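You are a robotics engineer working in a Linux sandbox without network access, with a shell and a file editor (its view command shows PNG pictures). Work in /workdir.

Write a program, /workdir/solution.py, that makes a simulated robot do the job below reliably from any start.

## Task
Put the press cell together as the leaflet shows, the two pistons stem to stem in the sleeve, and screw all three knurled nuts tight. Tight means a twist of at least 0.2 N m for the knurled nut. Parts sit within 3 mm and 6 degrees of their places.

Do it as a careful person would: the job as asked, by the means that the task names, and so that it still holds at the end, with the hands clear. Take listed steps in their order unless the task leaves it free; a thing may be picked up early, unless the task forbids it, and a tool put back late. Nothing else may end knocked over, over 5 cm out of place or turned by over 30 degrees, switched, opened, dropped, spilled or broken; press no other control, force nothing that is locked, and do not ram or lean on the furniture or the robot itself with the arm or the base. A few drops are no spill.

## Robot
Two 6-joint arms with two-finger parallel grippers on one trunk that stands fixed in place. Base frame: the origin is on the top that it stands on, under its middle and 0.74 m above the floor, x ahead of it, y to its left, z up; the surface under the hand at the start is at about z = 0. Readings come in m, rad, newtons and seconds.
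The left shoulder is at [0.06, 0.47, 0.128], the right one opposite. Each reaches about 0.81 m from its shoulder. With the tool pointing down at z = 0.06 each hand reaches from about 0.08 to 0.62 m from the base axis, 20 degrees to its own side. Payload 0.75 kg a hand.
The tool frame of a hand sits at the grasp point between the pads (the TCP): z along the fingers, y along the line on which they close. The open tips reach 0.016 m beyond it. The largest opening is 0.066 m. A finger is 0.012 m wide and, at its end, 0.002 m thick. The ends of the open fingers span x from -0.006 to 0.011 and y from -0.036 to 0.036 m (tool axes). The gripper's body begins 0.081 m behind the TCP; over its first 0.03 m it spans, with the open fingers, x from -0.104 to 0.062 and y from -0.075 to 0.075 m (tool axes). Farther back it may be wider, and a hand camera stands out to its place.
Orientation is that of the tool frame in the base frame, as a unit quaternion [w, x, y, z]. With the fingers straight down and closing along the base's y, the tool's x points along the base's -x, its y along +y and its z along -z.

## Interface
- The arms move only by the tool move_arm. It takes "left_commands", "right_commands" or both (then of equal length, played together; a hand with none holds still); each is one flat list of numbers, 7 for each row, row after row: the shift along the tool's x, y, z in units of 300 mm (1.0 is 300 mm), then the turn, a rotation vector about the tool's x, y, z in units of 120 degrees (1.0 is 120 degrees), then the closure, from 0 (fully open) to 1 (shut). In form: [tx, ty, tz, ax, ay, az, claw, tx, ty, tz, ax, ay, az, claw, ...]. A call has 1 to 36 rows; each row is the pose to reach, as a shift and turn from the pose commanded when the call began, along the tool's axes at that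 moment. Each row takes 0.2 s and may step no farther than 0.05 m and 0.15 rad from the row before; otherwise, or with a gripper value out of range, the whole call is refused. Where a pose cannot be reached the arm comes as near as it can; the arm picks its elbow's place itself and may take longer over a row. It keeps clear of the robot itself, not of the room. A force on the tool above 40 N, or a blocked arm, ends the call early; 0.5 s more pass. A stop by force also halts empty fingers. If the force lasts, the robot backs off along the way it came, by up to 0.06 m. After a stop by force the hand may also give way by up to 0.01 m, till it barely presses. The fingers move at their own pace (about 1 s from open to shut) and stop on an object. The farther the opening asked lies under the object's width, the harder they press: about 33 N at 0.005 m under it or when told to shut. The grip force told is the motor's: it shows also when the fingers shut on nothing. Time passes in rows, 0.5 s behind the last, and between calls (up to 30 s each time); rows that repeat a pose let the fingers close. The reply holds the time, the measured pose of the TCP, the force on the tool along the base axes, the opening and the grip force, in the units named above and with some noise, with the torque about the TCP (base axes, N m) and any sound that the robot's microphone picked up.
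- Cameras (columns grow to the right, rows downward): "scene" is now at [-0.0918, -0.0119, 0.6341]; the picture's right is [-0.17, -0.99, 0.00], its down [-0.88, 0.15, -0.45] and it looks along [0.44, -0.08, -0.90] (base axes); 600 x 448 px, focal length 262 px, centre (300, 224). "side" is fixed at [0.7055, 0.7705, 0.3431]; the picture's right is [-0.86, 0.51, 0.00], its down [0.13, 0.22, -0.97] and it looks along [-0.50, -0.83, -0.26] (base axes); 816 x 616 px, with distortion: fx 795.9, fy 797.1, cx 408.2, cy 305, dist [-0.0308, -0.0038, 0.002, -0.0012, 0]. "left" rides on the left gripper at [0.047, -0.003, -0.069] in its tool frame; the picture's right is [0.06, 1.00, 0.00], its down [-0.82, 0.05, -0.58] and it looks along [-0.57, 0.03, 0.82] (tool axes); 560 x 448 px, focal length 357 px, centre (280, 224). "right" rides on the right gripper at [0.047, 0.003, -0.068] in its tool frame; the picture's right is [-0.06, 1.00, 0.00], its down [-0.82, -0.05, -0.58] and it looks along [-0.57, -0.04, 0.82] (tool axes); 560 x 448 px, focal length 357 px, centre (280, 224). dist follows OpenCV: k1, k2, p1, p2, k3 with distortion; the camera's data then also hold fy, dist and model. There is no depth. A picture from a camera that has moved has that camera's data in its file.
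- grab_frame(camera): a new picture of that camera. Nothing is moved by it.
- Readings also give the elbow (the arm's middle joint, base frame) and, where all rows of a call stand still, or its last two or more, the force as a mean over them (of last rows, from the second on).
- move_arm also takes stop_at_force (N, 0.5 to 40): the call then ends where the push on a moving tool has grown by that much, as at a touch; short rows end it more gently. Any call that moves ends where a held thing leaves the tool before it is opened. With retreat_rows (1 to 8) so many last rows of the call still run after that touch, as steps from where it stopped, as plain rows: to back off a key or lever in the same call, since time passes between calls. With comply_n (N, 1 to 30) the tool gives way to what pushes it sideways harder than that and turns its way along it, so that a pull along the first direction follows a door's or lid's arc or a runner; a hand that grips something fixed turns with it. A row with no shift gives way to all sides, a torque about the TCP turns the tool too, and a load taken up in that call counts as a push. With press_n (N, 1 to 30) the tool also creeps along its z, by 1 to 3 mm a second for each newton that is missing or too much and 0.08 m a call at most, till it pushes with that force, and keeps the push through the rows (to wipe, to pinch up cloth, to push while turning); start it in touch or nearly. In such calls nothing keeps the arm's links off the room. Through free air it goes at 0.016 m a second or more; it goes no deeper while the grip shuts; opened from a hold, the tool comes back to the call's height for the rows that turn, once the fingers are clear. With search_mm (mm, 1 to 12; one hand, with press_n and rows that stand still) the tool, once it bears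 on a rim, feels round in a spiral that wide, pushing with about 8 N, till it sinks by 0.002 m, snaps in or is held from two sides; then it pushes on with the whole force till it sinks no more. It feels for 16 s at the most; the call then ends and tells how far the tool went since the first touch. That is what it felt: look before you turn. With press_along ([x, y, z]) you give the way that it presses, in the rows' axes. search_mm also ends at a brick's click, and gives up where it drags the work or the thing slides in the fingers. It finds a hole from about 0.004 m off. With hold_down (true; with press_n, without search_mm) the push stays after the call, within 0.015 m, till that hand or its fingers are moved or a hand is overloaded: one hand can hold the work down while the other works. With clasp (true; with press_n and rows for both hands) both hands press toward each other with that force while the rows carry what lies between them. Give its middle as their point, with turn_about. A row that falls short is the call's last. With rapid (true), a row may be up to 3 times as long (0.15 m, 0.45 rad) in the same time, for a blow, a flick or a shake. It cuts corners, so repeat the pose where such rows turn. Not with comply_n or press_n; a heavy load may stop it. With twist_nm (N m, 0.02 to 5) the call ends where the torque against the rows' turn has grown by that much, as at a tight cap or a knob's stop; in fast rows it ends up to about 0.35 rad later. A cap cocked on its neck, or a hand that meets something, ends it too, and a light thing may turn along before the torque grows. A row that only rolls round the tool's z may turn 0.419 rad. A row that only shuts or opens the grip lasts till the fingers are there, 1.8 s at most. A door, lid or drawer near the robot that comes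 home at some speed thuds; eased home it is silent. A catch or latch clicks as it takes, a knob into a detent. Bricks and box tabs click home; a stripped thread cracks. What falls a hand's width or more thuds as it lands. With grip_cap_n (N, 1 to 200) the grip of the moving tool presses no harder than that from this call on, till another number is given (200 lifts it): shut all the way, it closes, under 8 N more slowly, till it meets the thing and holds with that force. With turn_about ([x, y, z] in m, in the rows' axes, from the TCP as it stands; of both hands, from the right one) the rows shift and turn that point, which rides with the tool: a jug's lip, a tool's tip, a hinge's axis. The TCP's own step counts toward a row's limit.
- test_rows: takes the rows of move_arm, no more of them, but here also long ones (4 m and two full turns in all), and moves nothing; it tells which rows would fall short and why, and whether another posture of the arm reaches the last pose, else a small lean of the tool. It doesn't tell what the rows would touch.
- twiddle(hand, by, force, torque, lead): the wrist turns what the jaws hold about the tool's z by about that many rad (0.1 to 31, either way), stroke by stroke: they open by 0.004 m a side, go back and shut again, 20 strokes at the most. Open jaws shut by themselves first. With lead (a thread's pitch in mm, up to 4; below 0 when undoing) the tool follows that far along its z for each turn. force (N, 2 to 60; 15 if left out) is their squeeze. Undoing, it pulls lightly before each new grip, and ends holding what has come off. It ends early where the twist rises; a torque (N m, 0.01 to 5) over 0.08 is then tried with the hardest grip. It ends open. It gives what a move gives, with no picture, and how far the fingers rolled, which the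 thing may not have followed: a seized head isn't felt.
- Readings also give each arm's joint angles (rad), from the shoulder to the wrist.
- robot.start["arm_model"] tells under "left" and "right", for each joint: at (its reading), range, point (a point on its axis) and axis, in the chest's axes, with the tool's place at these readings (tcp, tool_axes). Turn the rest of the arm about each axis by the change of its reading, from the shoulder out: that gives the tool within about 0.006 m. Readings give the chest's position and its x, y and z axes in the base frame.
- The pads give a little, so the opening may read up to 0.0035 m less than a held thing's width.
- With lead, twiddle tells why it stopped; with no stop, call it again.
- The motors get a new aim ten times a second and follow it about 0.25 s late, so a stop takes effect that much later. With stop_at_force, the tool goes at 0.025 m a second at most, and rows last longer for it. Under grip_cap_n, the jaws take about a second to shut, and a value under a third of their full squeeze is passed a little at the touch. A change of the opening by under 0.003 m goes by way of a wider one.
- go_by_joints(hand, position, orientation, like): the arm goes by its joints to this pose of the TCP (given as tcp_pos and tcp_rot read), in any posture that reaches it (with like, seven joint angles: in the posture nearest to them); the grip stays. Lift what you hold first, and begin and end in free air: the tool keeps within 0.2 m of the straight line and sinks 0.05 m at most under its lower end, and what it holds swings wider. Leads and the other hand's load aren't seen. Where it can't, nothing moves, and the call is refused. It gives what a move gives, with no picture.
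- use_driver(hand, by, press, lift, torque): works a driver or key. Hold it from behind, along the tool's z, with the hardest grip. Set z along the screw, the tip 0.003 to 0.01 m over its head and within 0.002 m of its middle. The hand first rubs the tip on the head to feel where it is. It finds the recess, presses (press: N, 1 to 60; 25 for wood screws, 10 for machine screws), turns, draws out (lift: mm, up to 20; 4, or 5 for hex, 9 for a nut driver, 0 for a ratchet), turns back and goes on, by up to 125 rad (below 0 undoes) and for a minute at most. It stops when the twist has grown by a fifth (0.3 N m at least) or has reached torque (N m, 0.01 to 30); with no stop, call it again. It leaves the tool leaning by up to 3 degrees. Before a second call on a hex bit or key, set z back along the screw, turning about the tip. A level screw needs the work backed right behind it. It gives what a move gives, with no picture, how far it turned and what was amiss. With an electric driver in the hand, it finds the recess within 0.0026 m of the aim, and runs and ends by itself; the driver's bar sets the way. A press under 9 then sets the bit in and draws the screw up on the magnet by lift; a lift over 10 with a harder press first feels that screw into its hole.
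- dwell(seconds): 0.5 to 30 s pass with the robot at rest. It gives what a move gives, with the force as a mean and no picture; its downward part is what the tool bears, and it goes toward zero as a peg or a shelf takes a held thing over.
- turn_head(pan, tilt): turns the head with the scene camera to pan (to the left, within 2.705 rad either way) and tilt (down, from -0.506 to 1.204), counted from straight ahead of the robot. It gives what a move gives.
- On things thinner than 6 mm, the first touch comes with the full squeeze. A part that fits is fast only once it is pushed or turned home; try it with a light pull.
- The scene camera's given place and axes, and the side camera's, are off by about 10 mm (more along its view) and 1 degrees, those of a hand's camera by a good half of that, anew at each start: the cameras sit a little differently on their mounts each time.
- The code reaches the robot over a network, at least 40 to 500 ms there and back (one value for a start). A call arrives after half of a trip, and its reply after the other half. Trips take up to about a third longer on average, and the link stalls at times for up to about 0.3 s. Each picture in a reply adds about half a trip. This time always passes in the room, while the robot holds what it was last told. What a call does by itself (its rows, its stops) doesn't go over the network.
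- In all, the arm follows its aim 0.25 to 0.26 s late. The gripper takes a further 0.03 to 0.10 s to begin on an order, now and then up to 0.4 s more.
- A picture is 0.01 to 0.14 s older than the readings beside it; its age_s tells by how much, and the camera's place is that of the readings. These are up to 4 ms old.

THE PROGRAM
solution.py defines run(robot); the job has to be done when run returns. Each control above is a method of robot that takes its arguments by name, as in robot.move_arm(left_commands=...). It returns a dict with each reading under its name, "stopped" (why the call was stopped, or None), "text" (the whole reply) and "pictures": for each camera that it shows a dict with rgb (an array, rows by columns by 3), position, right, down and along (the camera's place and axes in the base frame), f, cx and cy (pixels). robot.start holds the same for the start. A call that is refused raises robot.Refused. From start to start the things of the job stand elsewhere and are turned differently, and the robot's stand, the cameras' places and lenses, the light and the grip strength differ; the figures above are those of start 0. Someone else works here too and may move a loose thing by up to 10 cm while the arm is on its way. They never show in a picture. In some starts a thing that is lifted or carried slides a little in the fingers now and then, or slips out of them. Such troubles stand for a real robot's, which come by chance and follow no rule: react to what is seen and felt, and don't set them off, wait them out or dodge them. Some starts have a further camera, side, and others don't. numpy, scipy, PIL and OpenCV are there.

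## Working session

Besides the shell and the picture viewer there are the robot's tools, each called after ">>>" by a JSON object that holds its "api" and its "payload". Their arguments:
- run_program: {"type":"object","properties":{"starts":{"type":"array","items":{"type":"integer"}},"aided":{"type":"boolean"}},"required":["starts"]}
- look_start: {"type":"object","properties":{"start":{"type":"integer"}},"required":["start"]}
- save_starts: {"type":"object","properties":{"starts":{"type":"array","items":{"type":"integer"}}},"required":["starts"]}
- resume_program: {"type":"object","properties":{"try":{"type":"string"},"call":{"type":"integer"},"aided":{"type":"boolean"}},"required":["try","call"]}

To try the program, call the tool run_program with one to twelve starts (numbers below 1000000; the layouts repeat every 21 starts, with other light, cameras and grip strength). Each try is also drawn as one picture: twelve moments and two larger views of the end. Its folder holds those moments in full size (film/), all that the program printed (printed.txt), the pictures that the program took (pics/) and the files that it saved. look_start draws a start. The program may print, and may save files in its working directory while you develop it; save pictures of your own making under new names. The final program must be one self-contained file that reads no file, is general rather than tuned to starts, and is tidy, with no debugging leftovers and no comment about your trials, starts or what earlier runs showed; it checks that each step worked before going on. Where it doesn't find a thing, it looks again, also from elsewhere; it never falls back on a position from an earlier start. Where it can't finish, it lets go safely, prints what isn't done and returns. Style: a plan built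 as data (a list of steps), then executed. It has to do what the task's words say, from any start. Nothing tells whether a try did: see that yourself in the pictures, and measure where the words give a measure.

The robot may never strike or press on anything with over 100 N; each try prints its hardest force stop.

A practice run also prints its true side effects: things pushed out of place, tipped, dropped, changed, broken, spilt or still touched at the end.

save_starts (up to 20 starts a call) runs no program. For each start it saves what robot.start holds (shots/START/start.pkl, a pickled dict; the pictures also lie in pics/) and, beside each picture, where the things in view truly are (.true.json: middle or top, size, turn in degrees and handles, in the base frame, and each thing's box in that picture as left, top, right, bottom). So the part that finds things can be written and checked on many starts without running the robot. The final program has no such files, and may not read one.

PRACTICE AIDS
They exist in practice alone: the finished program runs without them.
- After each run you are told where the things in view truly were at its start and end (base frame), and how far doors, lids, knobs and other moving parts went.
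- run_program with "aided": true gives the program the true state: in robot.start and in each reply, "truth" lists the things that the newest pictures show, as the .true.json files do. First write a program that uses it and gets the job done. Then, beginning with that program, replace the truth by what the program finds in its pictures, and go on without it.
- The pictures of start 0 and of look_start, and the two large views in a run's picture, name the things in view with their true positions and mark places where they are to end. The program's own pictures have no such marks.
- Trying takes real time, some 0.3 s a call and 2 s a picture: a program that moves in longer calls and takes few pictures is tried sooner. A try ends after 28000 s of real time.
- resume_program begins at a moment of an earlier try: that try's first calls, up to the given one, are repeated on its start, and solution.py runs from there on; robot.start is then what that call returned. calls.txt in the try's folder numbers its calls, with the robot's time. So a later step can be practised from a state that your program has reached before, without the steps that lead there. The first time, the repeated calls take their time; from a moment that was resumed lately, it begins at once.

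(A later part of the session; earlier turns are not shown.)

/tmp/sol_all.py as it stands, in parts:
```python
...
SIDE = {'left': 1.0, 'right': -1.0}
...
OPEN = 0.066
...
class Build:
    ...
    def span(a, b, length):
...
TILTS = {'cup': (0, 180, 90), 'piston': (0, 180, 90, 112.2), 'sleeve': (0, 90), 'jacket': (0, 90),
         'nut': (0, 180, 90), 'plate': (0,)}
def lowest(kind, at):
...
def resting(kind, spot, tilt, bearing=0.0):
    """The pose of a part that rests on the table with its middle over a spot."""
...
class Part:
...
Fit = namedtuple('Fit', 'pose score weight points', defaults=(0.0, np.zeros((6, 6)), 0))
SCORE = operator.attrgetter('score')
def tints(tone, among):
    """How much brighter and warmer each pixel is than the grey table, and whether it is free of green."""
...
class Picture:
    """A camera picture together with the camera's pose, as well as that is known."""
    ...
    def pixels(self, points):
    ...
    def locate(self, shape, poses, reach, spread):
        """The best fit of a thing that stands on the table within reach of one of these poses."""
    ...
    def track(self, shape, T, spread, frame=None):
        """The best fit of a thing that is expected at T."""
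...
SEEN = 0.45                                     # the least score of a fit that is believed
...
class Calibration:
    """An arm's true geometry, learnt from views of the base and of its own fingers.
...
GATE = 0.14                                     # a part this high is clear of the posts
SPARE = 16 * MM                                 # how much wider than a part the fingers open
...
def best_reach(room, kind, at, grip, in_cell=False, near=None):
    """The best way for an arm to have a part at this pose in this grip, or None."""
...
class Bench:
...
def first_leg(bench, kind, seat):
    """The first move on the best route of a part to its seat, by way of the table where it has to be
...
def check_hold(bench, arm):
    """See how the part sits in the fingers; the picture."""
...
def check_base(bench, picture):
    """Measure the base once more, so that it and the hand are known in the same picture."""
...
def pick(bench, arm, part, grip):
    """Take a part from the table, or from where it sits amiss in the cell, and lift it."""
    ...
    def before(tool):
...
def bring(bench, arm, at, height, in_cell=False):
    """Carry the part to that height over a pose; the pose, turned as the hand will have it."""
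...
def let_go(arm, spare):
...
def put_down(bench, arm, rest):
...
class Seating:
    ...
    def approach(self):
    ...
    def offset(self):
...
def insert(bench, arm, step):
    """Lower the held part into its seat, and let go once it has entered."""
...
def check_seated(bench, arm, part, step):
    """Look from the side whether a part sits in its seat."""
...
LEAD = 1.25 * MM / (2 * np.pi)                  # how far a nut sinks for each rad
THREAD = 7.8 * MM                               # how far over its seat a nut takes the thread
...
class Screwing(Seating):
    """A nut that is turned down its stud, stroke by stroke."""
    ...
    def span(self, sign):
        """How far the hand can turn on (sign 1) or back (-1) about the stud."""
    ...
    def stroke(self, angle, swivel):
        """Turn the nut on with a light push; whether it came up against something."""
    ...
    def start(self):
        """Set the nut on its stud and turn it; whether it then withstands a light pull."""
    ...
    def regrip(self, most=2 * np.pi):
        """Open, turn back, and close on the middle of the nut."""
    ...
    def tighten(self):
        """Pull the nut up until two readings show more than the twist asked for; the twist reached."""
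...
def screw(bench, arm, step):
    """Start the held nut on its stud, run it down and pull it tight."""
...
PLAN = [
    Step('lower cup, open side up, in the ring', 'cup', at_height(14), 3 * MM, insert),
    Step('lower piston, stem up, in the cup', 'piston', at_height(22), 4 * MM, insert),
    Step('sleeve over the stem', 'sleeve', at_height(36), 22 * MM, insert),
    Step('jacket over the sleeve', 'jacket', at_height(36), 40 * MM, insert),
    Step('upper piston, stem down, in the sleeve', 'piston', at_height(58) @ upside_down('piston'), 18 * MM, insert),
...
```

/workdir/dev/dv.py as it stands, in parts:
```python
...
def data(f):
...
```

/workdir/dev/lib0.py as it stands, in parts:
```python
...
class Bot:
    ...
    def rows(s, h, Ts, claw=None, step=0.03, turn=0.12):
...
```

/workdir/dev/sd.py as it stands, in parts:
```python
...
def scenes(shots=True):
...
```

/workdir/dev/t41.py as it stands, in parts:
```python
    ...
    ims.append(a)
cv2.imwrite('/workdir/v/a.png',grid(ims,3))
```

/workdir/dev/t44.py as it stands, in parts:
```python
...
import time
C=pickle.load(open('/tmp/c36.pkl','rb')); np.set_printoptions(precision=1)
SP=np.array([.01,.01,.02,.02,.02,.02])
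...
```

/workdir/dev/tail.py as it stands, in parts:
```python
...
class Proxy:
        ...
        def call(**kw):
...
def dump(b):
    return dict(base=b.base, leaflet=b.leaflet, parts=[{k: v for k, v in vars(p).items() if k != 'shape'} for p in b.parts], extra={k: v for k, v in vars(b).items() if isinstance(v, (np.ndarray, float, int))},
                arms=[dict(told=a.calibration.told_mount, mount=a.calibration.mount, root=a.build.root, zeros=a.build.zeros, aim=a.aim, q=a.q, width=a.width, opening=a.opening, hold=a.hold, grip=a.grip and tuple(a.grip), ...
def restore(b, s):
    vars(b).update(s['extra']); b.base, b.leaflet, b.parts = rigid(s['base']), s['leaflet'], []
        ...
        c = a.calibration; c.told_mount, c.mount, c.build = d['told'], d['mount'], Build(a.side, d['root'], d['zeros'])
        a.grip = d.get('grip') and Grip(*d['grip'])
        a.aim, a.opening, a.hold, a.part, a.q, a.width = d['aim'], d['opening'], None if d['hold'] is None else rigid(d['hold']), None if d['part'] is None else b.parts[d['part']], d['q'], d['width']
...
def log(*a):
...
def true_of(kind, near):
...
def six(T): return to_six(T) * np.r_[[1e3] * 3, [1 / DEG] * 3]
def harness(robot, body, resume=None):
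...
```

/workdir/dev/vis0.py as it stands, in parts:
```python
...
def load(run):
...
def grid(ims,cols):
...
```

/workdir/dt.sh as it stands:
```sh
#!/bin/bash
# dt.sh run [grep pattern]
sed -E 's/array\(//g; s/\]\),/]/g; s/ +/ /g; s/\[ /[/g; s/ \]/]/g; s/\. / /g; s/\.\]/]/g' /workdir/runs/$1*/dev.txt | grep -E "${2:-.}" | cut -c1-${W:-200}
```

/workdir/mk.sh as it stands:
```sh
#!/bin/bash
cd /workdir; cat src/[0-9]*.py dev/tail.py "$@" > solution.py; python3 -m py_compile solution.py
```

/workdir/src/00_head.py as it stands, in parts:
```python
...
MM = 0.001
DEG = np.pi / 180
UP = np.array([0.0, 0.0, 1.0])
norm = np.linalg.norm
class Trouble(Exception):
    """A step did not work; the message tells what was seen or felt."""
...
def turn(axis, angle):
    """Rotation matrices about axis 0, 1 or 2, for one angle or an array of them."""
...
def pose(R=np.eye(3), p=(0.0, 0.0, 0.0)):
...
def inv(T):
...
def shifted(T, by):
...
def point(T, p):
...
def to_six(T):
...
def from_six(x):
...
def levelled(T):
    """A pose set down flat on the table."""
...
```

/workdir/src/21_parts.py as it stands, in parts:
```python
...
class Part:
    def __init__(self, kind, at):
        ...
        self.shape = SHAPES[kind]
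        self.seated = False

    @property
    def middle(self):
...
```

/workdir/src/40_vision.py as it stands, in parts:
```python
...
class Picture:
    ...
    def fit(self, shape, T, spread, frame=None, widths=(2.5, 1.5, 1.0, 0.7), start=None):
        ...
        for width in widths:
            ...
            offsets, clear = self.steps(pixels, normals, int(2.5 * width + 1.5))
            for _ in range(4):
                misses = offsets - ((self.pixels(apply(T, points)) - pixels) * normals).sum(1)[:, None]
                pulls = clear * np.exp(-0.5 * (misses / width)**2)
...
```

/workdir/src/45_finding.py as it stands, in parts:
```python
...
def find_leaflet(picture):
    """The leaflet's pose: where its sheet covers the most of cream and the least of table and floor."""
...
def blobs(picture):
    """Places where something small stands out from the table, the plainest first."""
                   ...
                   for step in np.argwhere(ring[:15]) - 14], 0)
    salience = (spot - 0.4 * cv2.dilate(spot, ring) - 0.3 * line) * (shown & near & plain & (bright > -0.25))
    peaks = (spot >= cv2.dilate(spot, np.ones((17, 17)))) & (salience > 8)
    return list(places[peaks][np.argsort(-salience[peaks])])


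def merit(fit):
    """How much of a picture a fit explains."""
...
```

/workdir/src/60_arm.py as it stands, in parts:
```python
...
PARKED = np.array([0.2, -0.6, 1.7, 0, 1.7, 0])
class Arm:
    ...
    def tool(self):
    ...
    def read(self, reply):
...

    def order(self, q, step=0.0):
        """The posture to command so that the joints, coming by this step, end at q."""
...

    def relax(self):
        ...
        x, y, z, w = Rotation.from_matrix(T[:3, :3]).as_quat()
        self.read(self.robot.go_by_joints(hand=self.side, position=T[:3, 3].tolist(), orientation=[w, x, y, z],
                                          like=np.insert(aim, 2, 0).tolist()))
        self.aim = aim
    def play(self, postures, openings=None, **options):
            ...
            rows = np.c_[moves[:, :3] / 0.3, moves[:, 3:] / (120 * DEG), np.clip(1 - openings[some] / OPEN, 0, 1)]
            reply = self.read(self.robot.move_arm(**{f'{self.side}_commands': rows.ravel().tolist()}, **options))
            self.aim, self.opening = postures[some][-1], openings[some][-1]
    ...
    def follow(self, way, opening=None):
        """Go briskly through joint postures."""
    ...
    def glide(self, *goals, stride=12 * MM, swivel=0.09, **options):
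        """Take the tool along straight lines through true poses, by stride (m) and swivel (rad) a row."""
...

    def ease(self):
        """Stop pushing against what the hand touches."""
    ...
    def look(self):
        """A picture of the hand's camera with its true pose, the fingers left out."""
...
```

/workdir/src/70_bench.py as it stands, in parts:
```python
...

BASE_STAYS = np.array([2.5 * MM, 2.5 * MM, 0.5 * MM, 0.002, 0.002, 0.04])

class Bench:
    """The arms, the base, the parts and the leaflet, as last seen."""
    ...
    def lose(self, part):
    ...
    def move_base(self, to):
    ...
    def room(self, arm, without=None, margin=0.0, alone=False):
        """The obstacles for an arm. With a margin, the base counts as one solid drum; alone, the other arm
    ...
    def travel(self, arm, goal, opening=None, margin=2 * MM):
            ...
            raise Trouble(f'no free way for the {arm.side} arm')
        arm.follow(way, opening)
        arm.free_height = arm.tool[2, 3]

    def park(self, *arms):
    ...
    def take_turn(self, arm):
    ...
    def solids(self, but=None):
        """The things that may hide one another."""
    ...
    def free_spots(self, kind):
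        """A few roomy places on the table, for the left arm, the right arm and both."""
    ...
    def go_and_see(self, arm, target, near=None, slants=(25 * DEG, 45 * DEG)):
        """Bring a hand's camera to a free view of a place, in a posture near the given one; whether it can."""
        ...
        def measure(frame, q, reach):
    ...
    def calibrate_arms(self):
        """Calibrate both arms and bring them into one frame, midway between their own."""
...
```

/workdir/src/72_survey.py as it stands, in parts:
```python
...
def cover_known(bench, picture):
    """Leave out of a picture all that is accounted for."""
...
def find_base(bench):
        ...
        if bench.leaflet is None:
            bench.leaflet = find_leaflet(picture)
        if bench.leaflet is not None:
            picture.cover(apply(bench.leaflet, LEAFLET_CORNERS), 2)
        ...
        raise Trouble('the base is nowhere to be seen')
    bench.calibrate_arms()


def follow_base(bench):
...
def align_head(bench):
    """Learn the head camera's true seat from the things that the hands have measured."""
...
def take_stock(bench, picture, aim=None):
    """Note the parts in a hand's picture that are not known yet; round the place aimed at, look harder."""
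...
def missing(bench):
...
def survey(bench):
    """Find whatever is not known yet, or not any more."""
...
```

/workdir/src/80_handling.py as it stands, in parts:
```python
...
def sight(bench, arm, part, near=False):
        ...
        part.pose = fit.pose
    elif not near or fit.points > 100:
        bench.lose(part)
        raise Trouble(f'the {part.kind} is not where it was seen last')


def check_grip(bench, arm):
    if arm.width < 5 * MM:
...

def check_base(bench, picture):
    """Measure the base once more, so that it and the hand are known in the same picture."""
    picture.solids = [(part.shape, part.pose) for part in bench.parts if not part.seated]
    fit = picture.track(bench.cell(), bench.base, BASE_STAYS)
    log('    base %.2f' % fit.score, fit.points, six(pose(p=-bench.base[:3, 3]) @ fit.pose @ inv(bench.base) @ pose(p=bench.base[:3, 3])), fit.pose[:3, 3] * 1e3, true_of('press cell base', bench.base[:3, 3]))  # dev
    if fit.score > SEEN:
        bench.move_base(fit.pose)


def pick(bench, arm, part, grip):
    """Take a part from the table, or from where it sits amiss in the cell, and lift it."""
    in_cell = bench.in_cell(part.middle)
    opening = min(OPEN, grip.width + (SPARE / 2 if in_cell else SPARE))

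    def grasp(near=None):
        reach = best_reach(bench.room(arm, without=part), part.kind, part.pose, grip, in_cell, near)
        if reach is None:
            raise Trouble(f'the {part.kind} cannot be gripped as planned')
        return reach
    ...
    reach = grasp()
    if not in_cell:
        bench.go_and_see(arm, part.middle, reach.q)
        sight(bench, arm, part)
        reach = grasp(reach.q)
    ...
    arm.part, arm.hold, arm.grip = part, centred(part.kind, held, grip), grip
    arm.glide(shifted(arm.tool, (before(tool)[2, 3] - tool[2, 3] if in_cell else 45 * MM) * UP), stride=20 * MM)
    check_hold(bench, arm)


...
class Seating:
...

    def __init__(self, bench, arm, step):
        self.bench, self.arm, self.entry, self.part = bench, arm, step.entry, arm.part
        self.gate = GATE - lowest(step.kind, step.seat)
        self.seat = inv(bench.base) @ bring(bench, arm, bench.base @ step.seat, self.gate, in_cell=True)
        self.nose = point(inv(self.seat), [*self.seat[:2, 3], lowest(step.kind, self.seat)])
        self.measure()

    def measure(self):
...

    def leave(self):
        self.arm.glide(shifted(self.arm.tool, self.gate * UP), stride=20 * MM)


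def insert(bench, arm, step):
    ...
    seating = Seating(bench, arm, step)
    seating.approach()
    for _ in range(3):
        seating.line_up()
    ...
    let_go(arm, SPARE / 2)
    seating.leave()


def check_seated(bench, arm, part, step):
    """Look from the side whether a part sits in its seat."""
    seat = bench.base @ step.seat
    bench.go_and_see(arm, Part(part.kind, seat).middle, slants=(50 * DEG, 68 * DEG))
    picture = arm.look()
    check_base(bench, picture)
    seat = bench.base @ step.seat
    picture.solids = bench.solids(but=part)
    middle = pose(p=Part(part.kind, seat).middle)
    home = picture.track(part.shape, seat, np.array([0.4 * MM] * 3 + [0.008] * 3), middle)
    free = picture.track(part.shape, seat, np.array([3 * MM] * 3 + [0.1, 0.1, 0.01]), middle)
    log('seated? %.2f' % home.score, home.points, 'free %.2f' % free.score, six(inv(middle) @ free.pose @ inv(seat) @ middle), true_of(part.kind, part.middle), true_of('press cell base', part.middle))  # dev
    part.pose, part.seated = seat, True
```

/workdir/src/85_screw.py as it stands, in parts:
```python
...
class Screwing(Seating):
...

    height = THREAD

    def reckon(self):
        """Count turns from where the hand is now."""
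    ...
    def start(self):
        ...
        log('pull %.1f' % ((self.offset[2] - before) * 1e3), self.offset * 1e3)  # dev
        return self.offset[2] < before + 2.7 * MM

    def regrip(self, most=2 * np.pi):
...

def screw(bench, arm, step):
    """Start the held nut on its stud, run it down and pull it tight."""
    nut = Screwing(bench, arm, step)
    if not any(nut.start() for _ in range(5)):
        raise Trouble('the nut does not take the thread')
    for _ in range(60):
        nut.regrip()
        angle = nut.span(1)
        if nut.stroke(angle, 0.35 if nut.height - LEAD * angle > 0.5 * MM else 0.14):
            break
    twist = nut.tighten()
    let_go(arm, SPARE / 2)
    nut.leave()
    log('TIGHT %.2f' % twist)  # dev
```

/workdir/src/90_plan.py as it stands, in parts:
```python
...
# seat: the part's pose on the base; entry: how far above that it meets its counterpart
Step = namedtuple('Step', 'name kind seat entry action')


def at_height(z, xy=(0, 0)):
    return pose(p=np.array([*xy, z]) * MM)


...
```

```bash
cd /workdir && cat > dev/ed.py <<'E'
import glob
def path(p): return glob.glob(f'/workdir/src/{p}*.py')[0]
def sub(p,a,b,n=1):
    p=path(p); s=open(p).read(); assert a in s,(p,a); open(p,'w').write(s.replace(a,b,n))
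def between(p,a,b,new):
    p=path(p); s=open(p).read(); i=s.index(a); j=s.index(b,i) if b else len(s); open(p,'w').write(s[:i]+new+s[j:])
def add(p,new): open(path(p),'a').write(new)
E
cd dev; python3 - <<'E'
from ed import *
sub('21','''        self.seated = False
''','''        self.seated = False
        self.threaded = False                   # a nut that has taken its thread cannot be lifted
''')
sub('70','[2.5 * MM, 2.5 * MM, 0.5 * MM, 0.002, 0.002, 0.04]','[2.5 * MM, 2.5 * MM, 0.8 * MM, 0.003, 0.003, 0.04]')
sub('80','''    elif not near or fit.points > 100:
        bench.lose(part)
        raise''','''    elif not near or fit.points > 100:
        bench.lose(part)
    if not near:
        take_stock(bench, picture)
    if part not in bench.parts:
        raise''')
between('80','def check_base(','def pick(','''def check_base(bench, picture):
    """Measure the base once more, so that it and the hand are known in the same picture."""
    picture.solids = [(part.shape, part.pose) for part in bench.parts if not part.seated]
    cell, base = bench.cell(), levelled(bench.base)
    fit = picture.track(cell, base, BASE_STAYS)
    log('    base %.2f' % fit.score, fit.points, six(pose(p=-bench.base[:3, 3]) @ fit.pose @ inv(bench.base) @ pose(p=bench.base[:3, 3])), fit.pose[:3, 3] * 1e3, true_of('press cell base', bench.base[:3, 3]))  # dev
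    if fit.score < SEEN + 0.05:
        moved = picture.locate(cell, base @ pose(turn(2, np.arange(-36, 37, 3) * DEG)), 35 * MM, BASE_STAYS)
        log('    base moved? %.2f' % moved.score, moved.points, six(inv(base) @ moved.pose))  # dev
        if moved.score > fit.score + 0.12 and merit(moved) > 30:
            fit = moved
    if fit.score > SEEN:
        bench.move_base(fit.pose)
    elif fit.score < SEEN - 0.12 and fit.points > 150:
        raise Trouble('the base is not where it was seen last')


''')
sub('80','''    if not in_cell:
        bench.go_and_see(arm, part.middle, reach.q)
        sight''','''    if not in_cell and bench.go_and_see(arm, part.middle, reach.q):
        sight''')
sub('80','''    arm.glide(shifted(arm.tool, (before(tool)[2, 3] - tool[2, 3] if in_cell else 45 * MM) * UP), stride=20 * MM)
    check_hold(bench, arm)
''','''    if not part.threaded:
        arm.glide(shifted(arm.tool, (arm.free_height - tool[2, 3] if in_cell else 45 * MM) * UP), stride=20 * MM)
        check_hold(bench, arm)
''')
sub('80','''        self.bench, self.arm, self.entry, self.part = bench, arm, step.entry, arm.part
        self.gate = GATE - lowest(step.kind, step.seat)
        self.seat = inv(bench.base) @ bring(bench, arm, bench.base @ step.seat, self.gate, in_cell=True)
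        self.nose = point(inv(self.seat), [*self.seat[:2, 3], lowest(step.kind, self.seat)])
        self.measure()
''','''        self.bench, self.arm, self.part = bench, arm, arm.part
        self.seat, self.entry, self.gate = step.seat, step.entry, GATE - lowest(step.kind, step.seat)

    @property
    def nose(self):
        """The middle of the end that goes in first, in the part's frame."""
        return point(inv(self.seat), [*self.seat[:2, 3], lowest(self.part.kind, self.seat)])

    def arrive(self):
        base = self.bench.base
        self.seat = inv(base) @ bring(self.bench, self.arm, base @ self.seat, self.gate, in_cell=True)
        self.measure()
''')
sub('80','''
    def leave(self):
        self.arm.glide(shifted(self.arm.tool, self.gate * UP), stride=20 * MM)
''','')
sub('80','''    seating.approach()
''','''    seating.arrive()
    seating.approach()
''')
sub('80','    seating.leave()','    arm.rise()')
sub('60','''    def ease(self):''','''    def rise(self):
        """Go straight up into free air."""
        if self.tool[2, 3] < self.free_height - 5 * MM:
            self.glide(shifted(self.tool, (self.free_height - self.tool[2, 3]) * UP), stride=20 * MM)

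    def ease(self):''')
sub('70','''        arm.follow(way, opening)
''','''        arm.free_height = 0.0
        arm.follow(way, opening)
''')
between('80','def check_seated(',None,'''def check_seated(bench, arm, part, step):
    """Look from the side, and if in doubt from elsewhere too, whether a part sits in its seat."""
    amiss = Fit(None)
    for eye, slants in itertools.product(sorted(bench.arms, key=lambda a: a is not arm), ((50, 68), (25, 48))):
        bench.take_turn(eye)
        if not bench.go_and_see(eye, part.middle, slants=np.array(slants) * DEG):
            continue
        picture = eye.look()
        check_base(bench, picture)
        picture.solids = bench.solids(but=part)
        seat = bench.base @ step.seat
        middle = pose(p=Part(part.kind, seat).middle)
        home = picture.track(part.shape, seat, np.array([0.4 * MM] * 3 + [0.008] * 3), middle)
        free = picture.track(part.shape, seat, np.array([3 * MM] * 3 + [0.1, 0.1, 0.01]), middle)
        off = to_six(inv(middle) @ free.pose @ inv(seat) @ middle)
        log('seated?', part.kind, '%.2f' % home.score, home.points, 'free %.2f' % free.score, six(from_six(off)), true_of(part.kind, part.middle), true_of('press cell base', part.middle))  # dev
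        if home.score > max(SEEN, free.score - 0.04) or (
                free.score > SEEN and norm(off[:3]) < 1.6 * MM and norm(off[3:]) < 3.5 * DEG):
            part.pose, part.seated = seat, True
            return
        amiss = max(amiss, free, key=SCORE)
    if amiss.score > SEEN:
        part.pose = amiss.pose
        raise Trouble(f'the {part.kind} sits askew or too high')
    bench.lose(part)
    raise Trouble(f'the {part.kind} is not to be seen in its seat')
''')
sub('85','''    height = THREAD

''','''    def __init__(self, bench, arm, step):
        super().__init__(bench, arm, step)
        self.height = np.clip(self.offset[2], 0, THREAD)        # how far the nut still has to go

''')
sub('85','''        return self.offset[2] < before + 2.7 * MM
''','''        self.part.threaded = self.offset[2] < before + 2.7 * MM
        return self.part.threaded
''')
sub('85','for _ in range(4):\n            self.regrip(most','for _ in range(6):\n            self.regrip(most')
between('85','def screw(',None,'''def screw(bench, arm, step):
    """Start the held nut on its stud, run it down and pull it tight."""
    nut = Screwing(bench, arm, step)
    if not nut.part.threaded:
        nut.arrive()
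        if not any(nut.start() for _ in range(5)):
            raise Trouble('the nut does not take the thread')
    for _ in range(60):
        nut.regrip()
        angle = nut.span(1)
        if nut.stroke(angle, 0.35 if nut.height - LEAD * angle > 0.5 * MM else 0.14):
            break
    twist = nut.tighten()
    let_go(arm, SPARE / 2)
    arm.rise()
    log('TIGHT %.2f' % twist)  # dev
''')
add('90','''

def carry_out(bench, step):
    """Bring a part to its seat, by way of the table where need be, and check that it sits there."""
    survey(bench)
    for _ in range(5):
        leg = first_leg(bench, step.kind, step.seat)
        pick(bench, leg.arm, leg.part, leg.grip)
        if leg.rest is None:
            step.action(bench, leg.arm, step)
            return check_seated(bench, leg.arm, leg.part, step)
        put_down(bench, leg.arm, leg.rest)
    raise Trouble(f'the {step.kind} does not come to hand the right way round')


def set_aside(bench, arm):
    """Stand the held part on a free place of the table."""
    kind, grip = arm.part.kind, arm.grip._replace(hold=arm.hold)
    spots = sorted(bench.free_spots(kind), key=lambda spot: norm(spot - bench.base[:3, 3]))
    for tilt, spot in itertools.product(TILTS[kind][:3], spots):
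        for bearing in np.arange(0, 360, 45) * DEG if tilt == 90 or kind == 'plate' else [0]:
            rest = resting(kind, spot, tilt, bearing)
            if best_reach(bench.room(arm), kind, rest, grip):
                return put_down(bench, arm, rest)
    raise Trouble(f'there is no place to put the {kind} down')


def stand_back(bench):
    """Free and empty both hands, and park them."""
    for arm in bench.arms:
        if arm.part and arm.part.threaded:
            let_go(arm, SPARE / 2)
        elif arm.part and arm.width < 5 * MM:
            bench.lose(arm.part)
        arm.rise()
        if arm.part:
            set_aside(bench, arm)
    bench.park(*bench.arms)


def attempt(action, *args):
    """Whether an action goes through; if not, what happened is printed."""
    try:
        action(*args)
    except Trouble as trouble:
        print(f'  {trouble}')
        log('TROUBLE', trouble, [f.name for f in traceback.extract_tb(trouble.__traceback__)][1:])  # dev
        return False
    return True


def recover(bench):
    return any(attempt(stand_back, bench) for _ in range(3))


def achieve(bench, step):
    """Try a step until it has worked; whether it has."""
    for _ in range(TRIES):
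        if attempt(carry_out, bench, step):
            return True
        if not recover(bench):
            break
        if bench.calibrated:
            attempt(follow_base, bench)
    return False


def run(robot):
    bench = Bench(robot)
    attempt(bench.clear_the_view)
    for number, step in enumerate(PLAN):
        if not achieve(bench, step):
            print('Not done: ' + '; '.join(left.name for left in PLAN[number:]))
            return
        print(f'Done: {step.name}')
    recover(bench)
''')
sub('90','''

def at_height''','''
TRIES = 6


def at_height'''); sub('90',"action')\n\nTRIES","action')\nTRIES") if "action')\n\nTRIES" in open(path('90')).read() else None
# refusals become troubles
sub('60','''        self.read(self.robot.go_by_joints(hand=self.side, position=T[:3, 3].tolist(), orientation=[w, x, y, z],
                                          like=np.insert(aim, 2, 0).tolist()))''','''        self.call(self.robot.go_by_joints, hand=self.side, position=T[:3, 3].tolist(), orientation=[w, x, y, z],
                  like=np.insert(aim, 2, 0).tolist())''')
sub('60','''self.read(self.robot.move_arm(**{f'{self.side}_commands': rows.ravel().tolist()}, **options))''','''self.call(self.robot.move_arm, **{f'{self.side}_commands': rows.ravel().tolist()}, **options)''')
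sub('60','''    def order(self''','''    def call(self, control, **arguments):
        try:
            return self.read(control(**arguments))
        except self.robot.Refused as refusal:
            raise Trouble(f'a move of the {self.side} arm was refused: {refusal}') from refusal

    def order(self''')
E
cat > e20.py <<'E'
UPTO = 2
def body(b):
    attempt(b.clear_the_view); rest(b)
def rest(b):
    for st in PLAN[sum(p.seated for p in b.parts):UPTO]:
        log('STEP', st.name, time.strftime('%H:%M:%S'))
        if not achieve(b, st): log('GAVE UP'); print('Not done', st.name); return
    recover(b); log('END', time.strftime('%H:%M:%S'))
def run(robot): harness(robot, body)
E
python3 - <<'E'
s=open('/workdir/dev/tail.py').read()
s=s.replace("opening=a.opening,","opening=a.opening, fh=a.free_height,").replace("        a.grip = d.get","        a.free_height = d.get('fh', 0.0); a.grip = d.get")
open('/workdir/dev/tail.py','w').write(s)
E
cat > t45.py <<'E'
from sd import *
import time,types
C=pickle.load(open('/tmp/c36.pkl','rb')); ims=[]
class A(Arm):
    def __init__(s,side): s.calibration=Calibration(side,pose()); s.q=PARKED; s.width=OPEN; s.part=None
for name,f,(B,LF,parts) in scenes(False):
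    p=Picture(data(f)); L,F=C[name]
    b=types.SimpleNamespace(base=B,leaflet=L,arms=[A(s) for s in SIDE],parts=[]); cover_known(b,p)
    bl=blobs(p); off=(F.pose-B)[:2,3]; used=set(); s=[]
    for pl in bl:
        d=[norm(q.middle[:2]+off-pl[:2]) for q in parts]; k=int(np.argmin(d))
        if d[k]<.03+.03*(parts[k].kind=='plate'): used.add(k); s.append('%s%.0f'%(parts[k].kind[:2],1e3*norm(parts[k].middle[:2]-pl[:2])))
        else: s.append('[]')
    print(name,*s,'MISS',[q.kind for k,q in enumerate(parts) if k not in used])
    a=p.rgb[:,:,::-1].copy(); a[p.covered>0,2]=200
    for k,pl in enumerate(bl): x,y=p.pixels(pl[None])[0].astype(int); cv2.circle(a,(x,y),10,(0,0,255)); cv2.putText(a,str(k),(x+8,y-8),0,.35,(0,255,255))
    ims.append(a)
cv2.imwrite('/workdir/v/a.png',grid([ims[k] for k in (0,1,4,6,8,12)],3))
E
timeout 300 python3 t45.py
```

```text
r0 pi7 nu21 nu21 sl9 cu13 pi25 cu17 nu5 ja14 [] pl19 [] [] [] [] [] [] [] [] [] MISS []
r1 pi4 sl4 pi6 nu3 cu9 cu4 nu5 nu6 ja2 [] [] [] pl6 [] [] [] [] MISS []
r2 nu10 sl10 nu8 nu11 cu11 cu15 pi18 ja19 pi5 [] [] [] [] pl9 [] [] [] [] [] MISS []
r3 pi6 sl2 nu9 cu11 nu10 nu17 cu11 pi20 ja7 [] [] [] [] pl9 [] [] [] [] [] [] [] [] [] [] [] MISS []
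r4 pi14 cu16 sl13 nu22 ja18 nu18 pi30 [] [] nu20 [] cu21 [] [] [] [] [] [] pl17 [] [] [] [] [] [] [] MISS []
r5 pi8 sl6 cu10 cu9 nu14 nu15 nu17 [] pi11 ja5 [] [] [] [] pl10 [] MISS []
r6 pi12 nu23 pi20 cu13 cu24 [] nu29 ja11 sl12 nu31 [] [] [] [] [] [] [] [] pl38 [] [] [] [] [] [] MISS []
r7 pi6 sl11 cu9 nu6 cu8 nu10 ja10 pi10 nu11 [] [] [] [] [] [] pl10 [] [] [] [] [] [] [] [] [] [] [] MISS []
r8 nu24 nu24 pi17 [] sl26 ja20 nu26 cu26 cu23 pi23 [] [] [] [] [] [] [] [] [] pl45 [] [] [] [] [] [] [] [] [] [] [] MISS []
r9 pi13 nu13 cu8 [] sl19 cu9 ja10 pi20 nu17 nu15 [] [] [] [] pl28 [] [] [] [] [] [] [] [] [] MISS []
r10 pi6 pi11 nu14 nu14 ja6 cu12 cu15 nu16 sl3 [] [] [] [] pl20 [] [] [] [] [] [] [] [] MISS []
r11 sl14 pi17 nu11 nu12 cu13 nu10 cu11 ja14 pi11 [] [] [] [] pl9 [] [] [] [] [] [] [] [] [] [] [] [] MISS []
r12 nu16 pi8 nu13 pi20 cu15 nu12 sl22 cu17 ja18 [] [] [] [] pl31 [] [] [] [] [] [] MISS []
r19 pi17 sl7 nu14 nu8 cu11 cu8 nu15 ja11 pi5 [] [] [] [] [] [] [] pl22 [] [] [] [] [] [] [] [] MISS []
```

View /workdir/v/a.png

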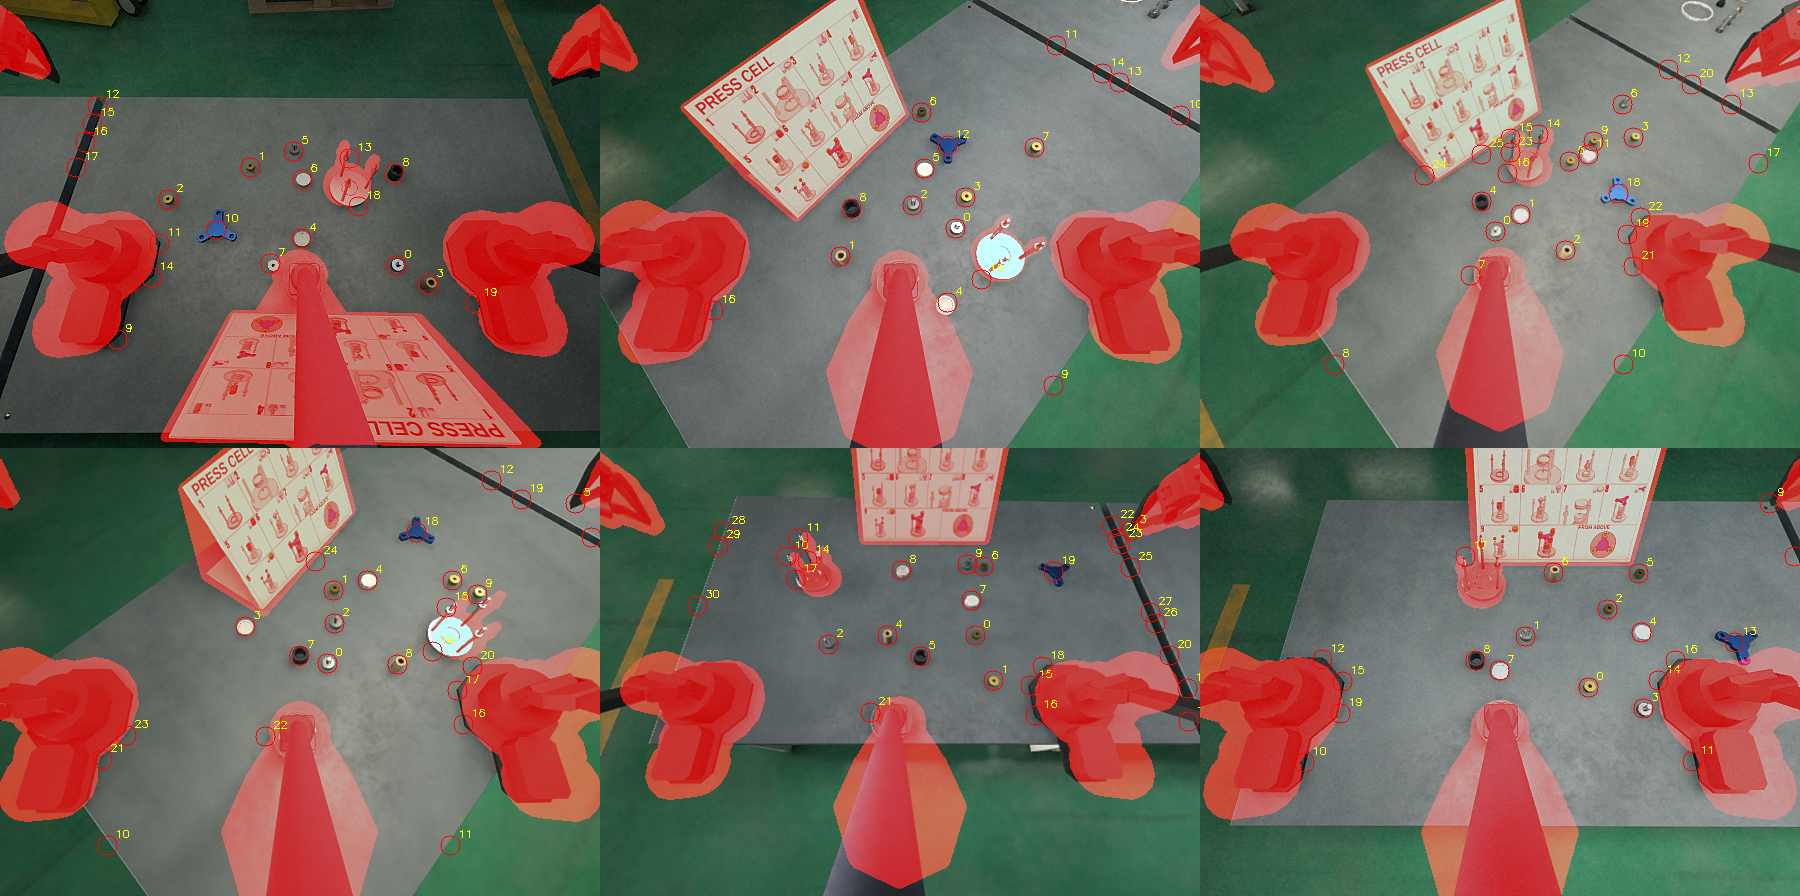

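```bash
cd /workdir/dev; python3 - <<'E'
from ed import *
sub('45','''    salience = (spot - 0.4 * cv2.dilate(spot, ring) - 0.3 * line) * (shown & near & plain & (bright > -0.25))
''','''    table = shown & plain & (bright > -0.25)
    blue = tints(top, shown & near)[1] < -0.18
    salience = ((spot - 0.4 * cv2.dilate(spot, ring) - 0.3 * line + 10 * blue)
                * cv2.GaussianBlur(1.0 * table, (0, 0), 6) * (table & near))
''')
sub('45','(salience > 8)','(salience > 7)')
sub('72','''    bench.calibrate_arms()
''','''    bench.calibrate_arms()
    align_head(bench)
''')
sub('72','''        leaflet = find_leaflet(picture)
        if''','''        leaflet = None if missing(bench) else find_leaflet(picture)
        if''')
E
timeout 300 python3 t45.py; cd ..; ./mk.sh dev/e20.py
```

```text
r0 pi7 nu21 nu21 sl9 pi25 cu13 cu17 pl19 ja14 nu5 [] [] [] [] [] [] [] [] MISS []
r1 pi4 sl4 pi6 nu3 cu4 nu5 cu9 nu6 ja2 pl6 [] [] [] [] [] [] MISS []
r2 nu10 nu8 sl10 nu11 cu11 cu15 pi18 ja19 pl9 pi5 [] [] [] [] [] [] MISS []
r3 sl2 nu9 pi6 cu11 nu10 nu17 pl9 pi20 cu11 ja7 [] [] [] [] [] [] [] [] MISS []
r4 pi14 cu16 sl13 pl17 nu22 ja18 nu18 pi30 nu20 cu21 [] [] [] [] [] [] [] [] [] [] [] [] [] [] MISS []
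r5 pi8 sl6 cu10 cu9 nu14 pl10 nu15 nu17 pi11 ja5 [] [] [] [] [] MISS []
r6 pi12 nu23 pi20 cu13 cu24 [] nu29 ja11 sl12 pl38 nu31 [] [] [] [] [] [] [] [] [] [] MISS []
r7 pi6 sl11 cu9 nu6 cu8 nu10 ja10 pi10 nu11 pl10 [] [] [] [] [] [] [] [] [] [] [] [] [] [] MISS []
r8 nu24 nu24 pi17 [] sl26 ja20 nu26 cu26 pl45 cu23 pi23 [] [] [] [] [] [] [] [] [] [] [] [] [] [] [] [] MISS []
r9 pi13 nu13 cu8 [] sl19 cu9 ja10 pi20 pl28 nu17 nu15 [] [] [] [] [] [] [] [] [] [] [] [] MISS []
r10 pi11 pi6 nu14 nu14 ja6 cu12 cu15 nu16 pl20 sl3 [] [] [] [] [] [] [] [] [] [] MISS []
r11 sl14 pi17 nu11 nu12 cu13 nu10 cu11 ja14 pi11 pl9 [] [] [] [] [] [] [] [] [] [] [] [] [] MISS []
r12 nu16 pi8 nu13 cu15 pi20 nu12 cu17 pl31 sl22 ja18 [] [] [] [] [] [] [] [] MISS []
r19 pi17 sl7 nu14 nu8 cu11 cu8 nu15 ja11 pi5 pl22 [] [] [] [] [] [] [] [] [] [] [] [] [] MISS []
```

>>> {"api": "run_program", "payload": {"starts": [1,4], "aided": true}}

```text
start 1: the program ran to its end; ended at 99 s after 36 calls; force stops 0; side effects: none; picture: runs/025_start1/film.png
truly, at the start (base frame, m): press cell base middle [0.066, -0.228, 0.062], turned 172.0 degrees; insulating cup middle [-0.043, -0.096, 0.006], turned 26.0 degrees; cell piston middle [0.196, -0.031, 0.018], turned 10.0 degrees; pellet sleeve middle [0.058, 0.131, 0.02], turned -142.0 degrees; steel jacket middle [0.181, 0.119, 0.015], turned -87.0 degrees; cell piston middle [0.134, -0.133, 0.018], turned -109.0 degrees; insulating cup middle [0.297, -0.062, 0.006], turned -81.0 degrees; three-armed top plate middle [0.38, -0.138, 0.006], turned -154.0 degrees; knurled nut middle [0.486, -0.059, 0.009], turned 136.0 degrees; knurled nut middle [0.215, -0.163, 0.009], turned 165.0 degrees; knurled nut middle [0.364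, -0.361, 0.009], turned 13.0 degrees; leaflet middle [0.384, 0.194, 0.133], turned -39.0 degrees
truly, at the end (base frame, m): press cell base middle [0.066, -0.228, 0.062], turned 172.0 degrees; insulating cup middle [-0.043, -0.096, 0.006], turned 26.0 degrees; cell piston middle [0.196, -0.031, 0.018], turned 10.0 degrees; pellet sleeve middle [0.058, 0.131, 0.02], turned -142.0 degrees; steel jacket middle [0.181, 0.119, 0.015], turned -87.0 degrees; cell piston middle [0.134, -0.133, 0.018], turned -109.0 degrees; insulating cup middle [0.297, -0.062, 0.006], turned -81.0 degrees; three-armed top plate middle [0.38, -0.138, 0.006], turned -154.0 degrees; knurled nut middle [0.486, -0.059, 0.009], turned 136.0 degrees; knurled nut middle [0.215, -0.163, 0.009], turned 165.0 degrees; knurled nut middle [0.364, -0.361, 0.009], turned 13.0 degrees; leaflet middle [0.384, 0.194, 0.133], turned -39.0 degrees
  the left arm did not get to the posture asked for
  the left arm did not get to the posture asked for
  the left arm did not get to the posture asked for
  the left arm did not get to the posture asked for
Not done lower cup, open side up, in the ring

start 4: the program ran to its end; ended at 262 s after 110 calls; force stops 0; side effects: none; picture: runs/025_start4/film.png
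truly, at the start (base frame, m): press cell base middle [0.331, -0.095, 0.062], turned -22.0 degrees; insulating cup middle [0.165, -0.075, 0.006], turned 17.0 degrees; cell piston middle [0.118, -0.004, 0.018], turned -44.0 degrees; pellet sleeve middle [0.055, -0.184, 0.02], turned -7.0 degrees; steel jacket middle [0.204, 0.036, 0.015], turned -115.0 degrees; cell piston middle [0.583, -0.452, 0.018], turned -118.0 degrees; insulating cup middle [0.368, -0.297, 0.006], turned -45.0 degrees; three-armed top plate middle [0.243, -0.365, 0.006], turned -97.0 degrees; knurled nut middle [0.344, -0.235, 0.009], turned 57.0 degrees; knurled nut middle [0.435, -0.456, 0.009], turned -22.0 degrees; knurled nut middle [0.422, -0.32, 0.009], turned 84.0 degrees; leaflet middle [0.496, 0.072, 0.133], turned -50.0 degrees
truly, at the end (base frame, m): press cell base middle [0.331, -0.095, 0.062], turned -22.0 degrees; insulating cup middle [0.331, -0.095, 0.02], turned 71.0 degrees; cell piston middle [0.118, -0.004, 0.018], turned -44.0 degrees; pellet sleeve middle [0.055, -0.184, 0.02], turned -7.0 degrees; steel jacket middle [0.204, 0.036, 0.015], turned -115.0 degrees; cell piston middle [0.331, -0.095, 0.04], turned 81.0 degrees; insulating cup middle [0.368, -0.297, 0.006], turned -45.0 degrees; three-armed top plate middle [0.243, -0.365, 0.006], turned -97.0 degrees; knurled nut middle [0.344, -0.235, 0.009], turned 57.0 degrees; knurled nut middle [0.435, -0.456, 0.009], turned -22.0 degrees; knurled nut middle [0.422, -0.32, 0.009], turned 84.0 degrees
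```

```bash
cd /workdir; ./dt.sh 025_start1; W=170 ./dt.sh 025_start4 | grep -v 'base view'
```

```text
[6 7s] STEP lower cup, open side up, in the ring 03:11:08
[8 8s] base in overview 0.86 [62.5 -230.2 0.8] ([66., -228., 62] 0, 172.0)
[10 21s] base view 0.80 [10.6 -3.2 -3.7 -1.1 -0.7 1.7]
[12 26s] base view 0.70 [-9.8 1.6 -0.7 0.9 1.1 -0.1]
[14 30s] base view 0.77 [1.7 2 -0.1 0.4 -0.4 -0.1]
[16 35s] base view 0.79 [0.3 0.4 0.2 0.1 -0.1 0.3]
[18 40s] base view 0.77 [0.4 0.2 0.2 0.1 -0.1 -0]
[20 46s] base view 0.78 [0.3 0.3 -1 0 -0.1 0.1]
[22 50s] base view 0.80 [0.5 -0.5 0.1 -0.1 -0.2 -0]
[22 50s] base view 0.80 [0 -0.2 0.4 -0.2 0 -0]
[22 50s] base view 0.71 [-0.5 -0 -0.1 -0 0.2 0]
[22 50s] base view 0.77 [0 0.2 -0.4 0.1 -0 0]
[22 50s] base view 0.79 [0 0 0.3 -0 0 0.1]
[22 50s] base view 0.76 [0.1 -0.1 0.1 0 0 -0.1]
[22 50s] base view 0.78 [0.2 0.2 -0.6 0 -0 0.1]
[22 50s] base view 0.80 [0.1 -0.3 0.1 -0.1 -0.2 -0]
[25 62s] base view 0.78 [6.1 0.9 -13.7 -2.6 -1.2 -4.9]
[27 68s] base view 0.77 [-2.9 -16.9 11.1 -3 0.9 3]
[29 72s] base view 0.78 [-3.1 2.4 -0.5 0.3 0.4 -0.4]
[30 81s] TROUBLE the left arm did not get to the posture asked for ['carry_out', 'survey', 'find_base', 'calibrate_arms', 'calibrate', 'travel', 'follow', 'play']
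[32 90s] TROUBLE the left arm did not get to the posture asked for ['stand_back', 'park', 'travel', 'follow', 'play']
[34 97s] TROUBLE the left arm did not get to the posture asked for ['stand_back', 'park', 'travel', 'follow', 'play']
[36 99s] TROUBLE the left arm did not get to the posture asked for ['stand_back', 'park', 'travel', 'follow', 'play']
[36 99s] GAVE UP
[6 9s] STEP lower cup, open side up, in the ring 03:11:10
[8 11s] base in overview 0.78 [334.7 -76.5 1.1] ([331., -95., 62] 0, -22.0)
[38 110s] arms apart [4.8 3.2 0 0 0 0.6]
[41 120s] head 0.79 [5.9 -0.3 1 -0.1 1 0.3]
[43 121s] inspect [210 35 8]
[45 125s] found piston [121.1 -4.2 17.9] tilt 0 pis1:0.70/62 ([118., -4., 18] 0, -44.0)
[45 125s] found jacket [207.2 34.7 15] tilt 0 jac1:0.75/91 ([204., 36., 15] 0, -115.0)
[45 125s] inspect [167.5 -77.5 8]
[48 134s] found cup [167.8 -75.8 6.1] tilt 0 cup1:0.73/100 cup-1:0.71/50 ([165., -75., 6] 0, 17.0)
[48 134s] inspect [65 -195 8]
[50 137s] found sleeve [57.8 -184.7 20.4] tilt 0 sle1:0.73/67 ([55., -184., 20] 0, -7.0)
[50 137s] inspect [235 -367.5 8]
[52 141s] found plate [234.9 -364.6 6.3] tilt 0 pla1:0.81/207 ([243., -365., 6] 0, -97.0)
[52 141s] inspect [375 -300 8]
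[54 144s] found nut [346.1 -236.2 8.7] tilt 0 nut1:0.76/23 ([344., -235., 9] 0, 57.0)
[54 144s] found cup [370.2 -298.5 6.2] tilt 180 cup-1:0.77/59 cup1:0.50/50 ([368., -297., 6] 180, -45.0)
[54 144s] found nut [424 -321.6 8.7] tilt 0 nut1:0.81/25 ([422., -320., 9] 0, 84.0)
[54 144s] inspect [440 -460 8]
[56 147s] found nut [437.3 -458.2 8.8] tilt 0 nut1:0.80/26 ([435., -456., 9] 0, -22.0)
[56 147s] inspect [582.5 -450 8]
[58 150s] found piston [584.6 -453.9 18.2] tilt 0 pis1:0.77/67 ([583., -452., 18] 0, -118.0)
[61 155s] head 0.77 [-0.7 -0.5 0.5 0 -0.1 0.4]
[61 155s] leg cup [167.8 -75.8 6.1] right grip 0 55 cost 3.9 4.0 0.0 None
[63 162s] sight cup 0.73 197 [-0 0.3 0.1] [167.8 -75.4 6.2] ([165., -75., 6] 0, 17.0)
[65 166s] sight cup 0.73 238 [-0.1 0 0.3] [167.7 -75.4 6.6] ([165., -75., 6] 0, 17.0)
[69 172s] at grasp [-1.2 0.9 0.8]
[70 172s] sight cup 0.81 325 [-0.1 0.1 -0.2] [167.6 -75.3 6.4] ([165., -75., 6] 0, 17.0)
[73 176s] hold cup 0.80 285 [-0 0.2 0.1 0.1 0.1 -0.1] loose 0.80 [-0 0.2 0.1 0.1 0.1 -0.2] w 39.0
[73 176s] at [167.1 -74.9 51.6] tilt 0.1 ([164., -74., 51] 0, 17.0)
[75 184s] hold cup 0.35 299 [3.2 -0 1.2 0 1.2 -0] loose 0.78 [3.5 -0.1 2.2 -0.1 3.7 0.1] w 38.6
[75 184s] at [334.6 -97.5 141.5] tilt 3.6 ([332., -96., 141] 3, 72.0)
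[75 184s] base 0.67 243 [-0.5 0.5 0.3 -0 -0 0.3] [333 -95.8 0.3] ([331., -95., 62] 0, -22.0)
[77 189s] hold cup 0.77 185 [-0.1 0 0.2 -0 -0.1 0] loose 0.78 [-0.1 0 0.3 -0 -0.1 -0] w 38.5
[77 189s] at [331.5 -95.9 27.3] tilt 0.2 ([329., -95., 27] 0, 73.0)
[77 189s] base 0.68 575 [0.4 -0.5 -0 0.1 0 -0.1] [333.4 -96.3 0.2] ([331., -95., 62] 0, -22.0)
[79 193s] settled [-0.1 -0.2 5.2]
[80 196s] pushed -5 [-0.2 0.9 0.1] [-5.9, -2.8, 3.0]
[85 203s] base 0.81 489 [0.1 -0.1 -0.1 -0 -0 -0.1] [333.5 -96.4 0.1] ([331., -95., 62] 0, -22.0)
[85 203s] seated? cup 0.64 90 free 0.66 [0.1 -0.2 0.4 1.3 0.3 -0] ([330., -94., 20] 0, 72.0) ([331., -95., 62] 0, -22.0)
[85 203s] STEP lower piston, stem up, in the cup 03:14:11
[85 203s] leg piston [584.6 -453.9 18.2] right grip 0 55 cost 3.3 4.3 0.0 None
[87 214s] sight piston 0.81 144 [0.1 -0.2 0.1] [584.8 -454.2 18.3] ([583., -452., 18] 0, -118.0)
[89 217s] sight piston 0.85 185 [-0.1 -0.1 -0.1] [584.7 -454.3 18.2] ([583., -452., 18] 0, -118.0)
[90 220s] at grasp [0.1 -0.5 0.5]
[91 220s] sight piston 0.83 307 [0.1 -0.1 0.4] [584.8 -454.5 18.6] ([583., -452., 18] 0, -118.0)
[94 223s] hold piston 0.83 238 [0.1 0.1 0.1 -0 -0.1 0] loose 0.83 [0.1 0.1 0.1 0 -0.1 0] w 11.0
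[94 223s] at [584.4 -454.2 62.8] tilt 0.1 ([582., -451., 62] 0, -118.0)
[97 234s] hold piston 0.80 255 [0.1 0 -0.2 0.1 0 -0.1] loose 0.80 [0.2 0.1 -0.3 0.1 -0 -0.1] w 11.0
[97 234s] at [332.8 -98 157.5] tilt 0.1 ([330., -97., 157] 0, 81.0)
[97 234s] base 0.65 92 [-1.9 -0.9 -0.7 0 -0 -3.1] [331.5 -97.3 -0.6] ([331., -95., 62] 0, -22.0)
[99 238s] hold piston 0.82 138 [0 -0 -0 -0 -0 0] loose 0.84 [0 -0 -0 0 0 -0] w 11.0
[99 238s] at [330.6 -98.3 45] tilt 0.2 ([328., -97., 45] 0, 78.0)
[99 238s] base 0.47 446 [1.5 0.7 0.9 0.1 -0.1 1.4] [333 -96.7 0.3] ([331., -95., 62] 0, -22.0)
[99 238s] base moved? 0.72 375 [0.6 -2.3 0.2 -0.1 -0.1 2.6]
[103 247s] settled [0.1 0 5.4]
[104 249s] pushed -4 [0 0.7 0.1] [-3.4, -2.4, 0.7]
[109 256s] base 0.74 565 [-0.3 0.4 0.2 -0.1 0.1 -0.1] [333.5 -96.1 0.4] ([331., -95., 62] 0, -22.0)
[109 256s] seated? piston 0.72 79 free 0.75 [0.5 0.7 -0 0.1 -0.8 -0] ([331., -95., 40] 0, 81.0) ([331., -95., 62] 0, -22.0)
[110 262s] END 03:15:11
```

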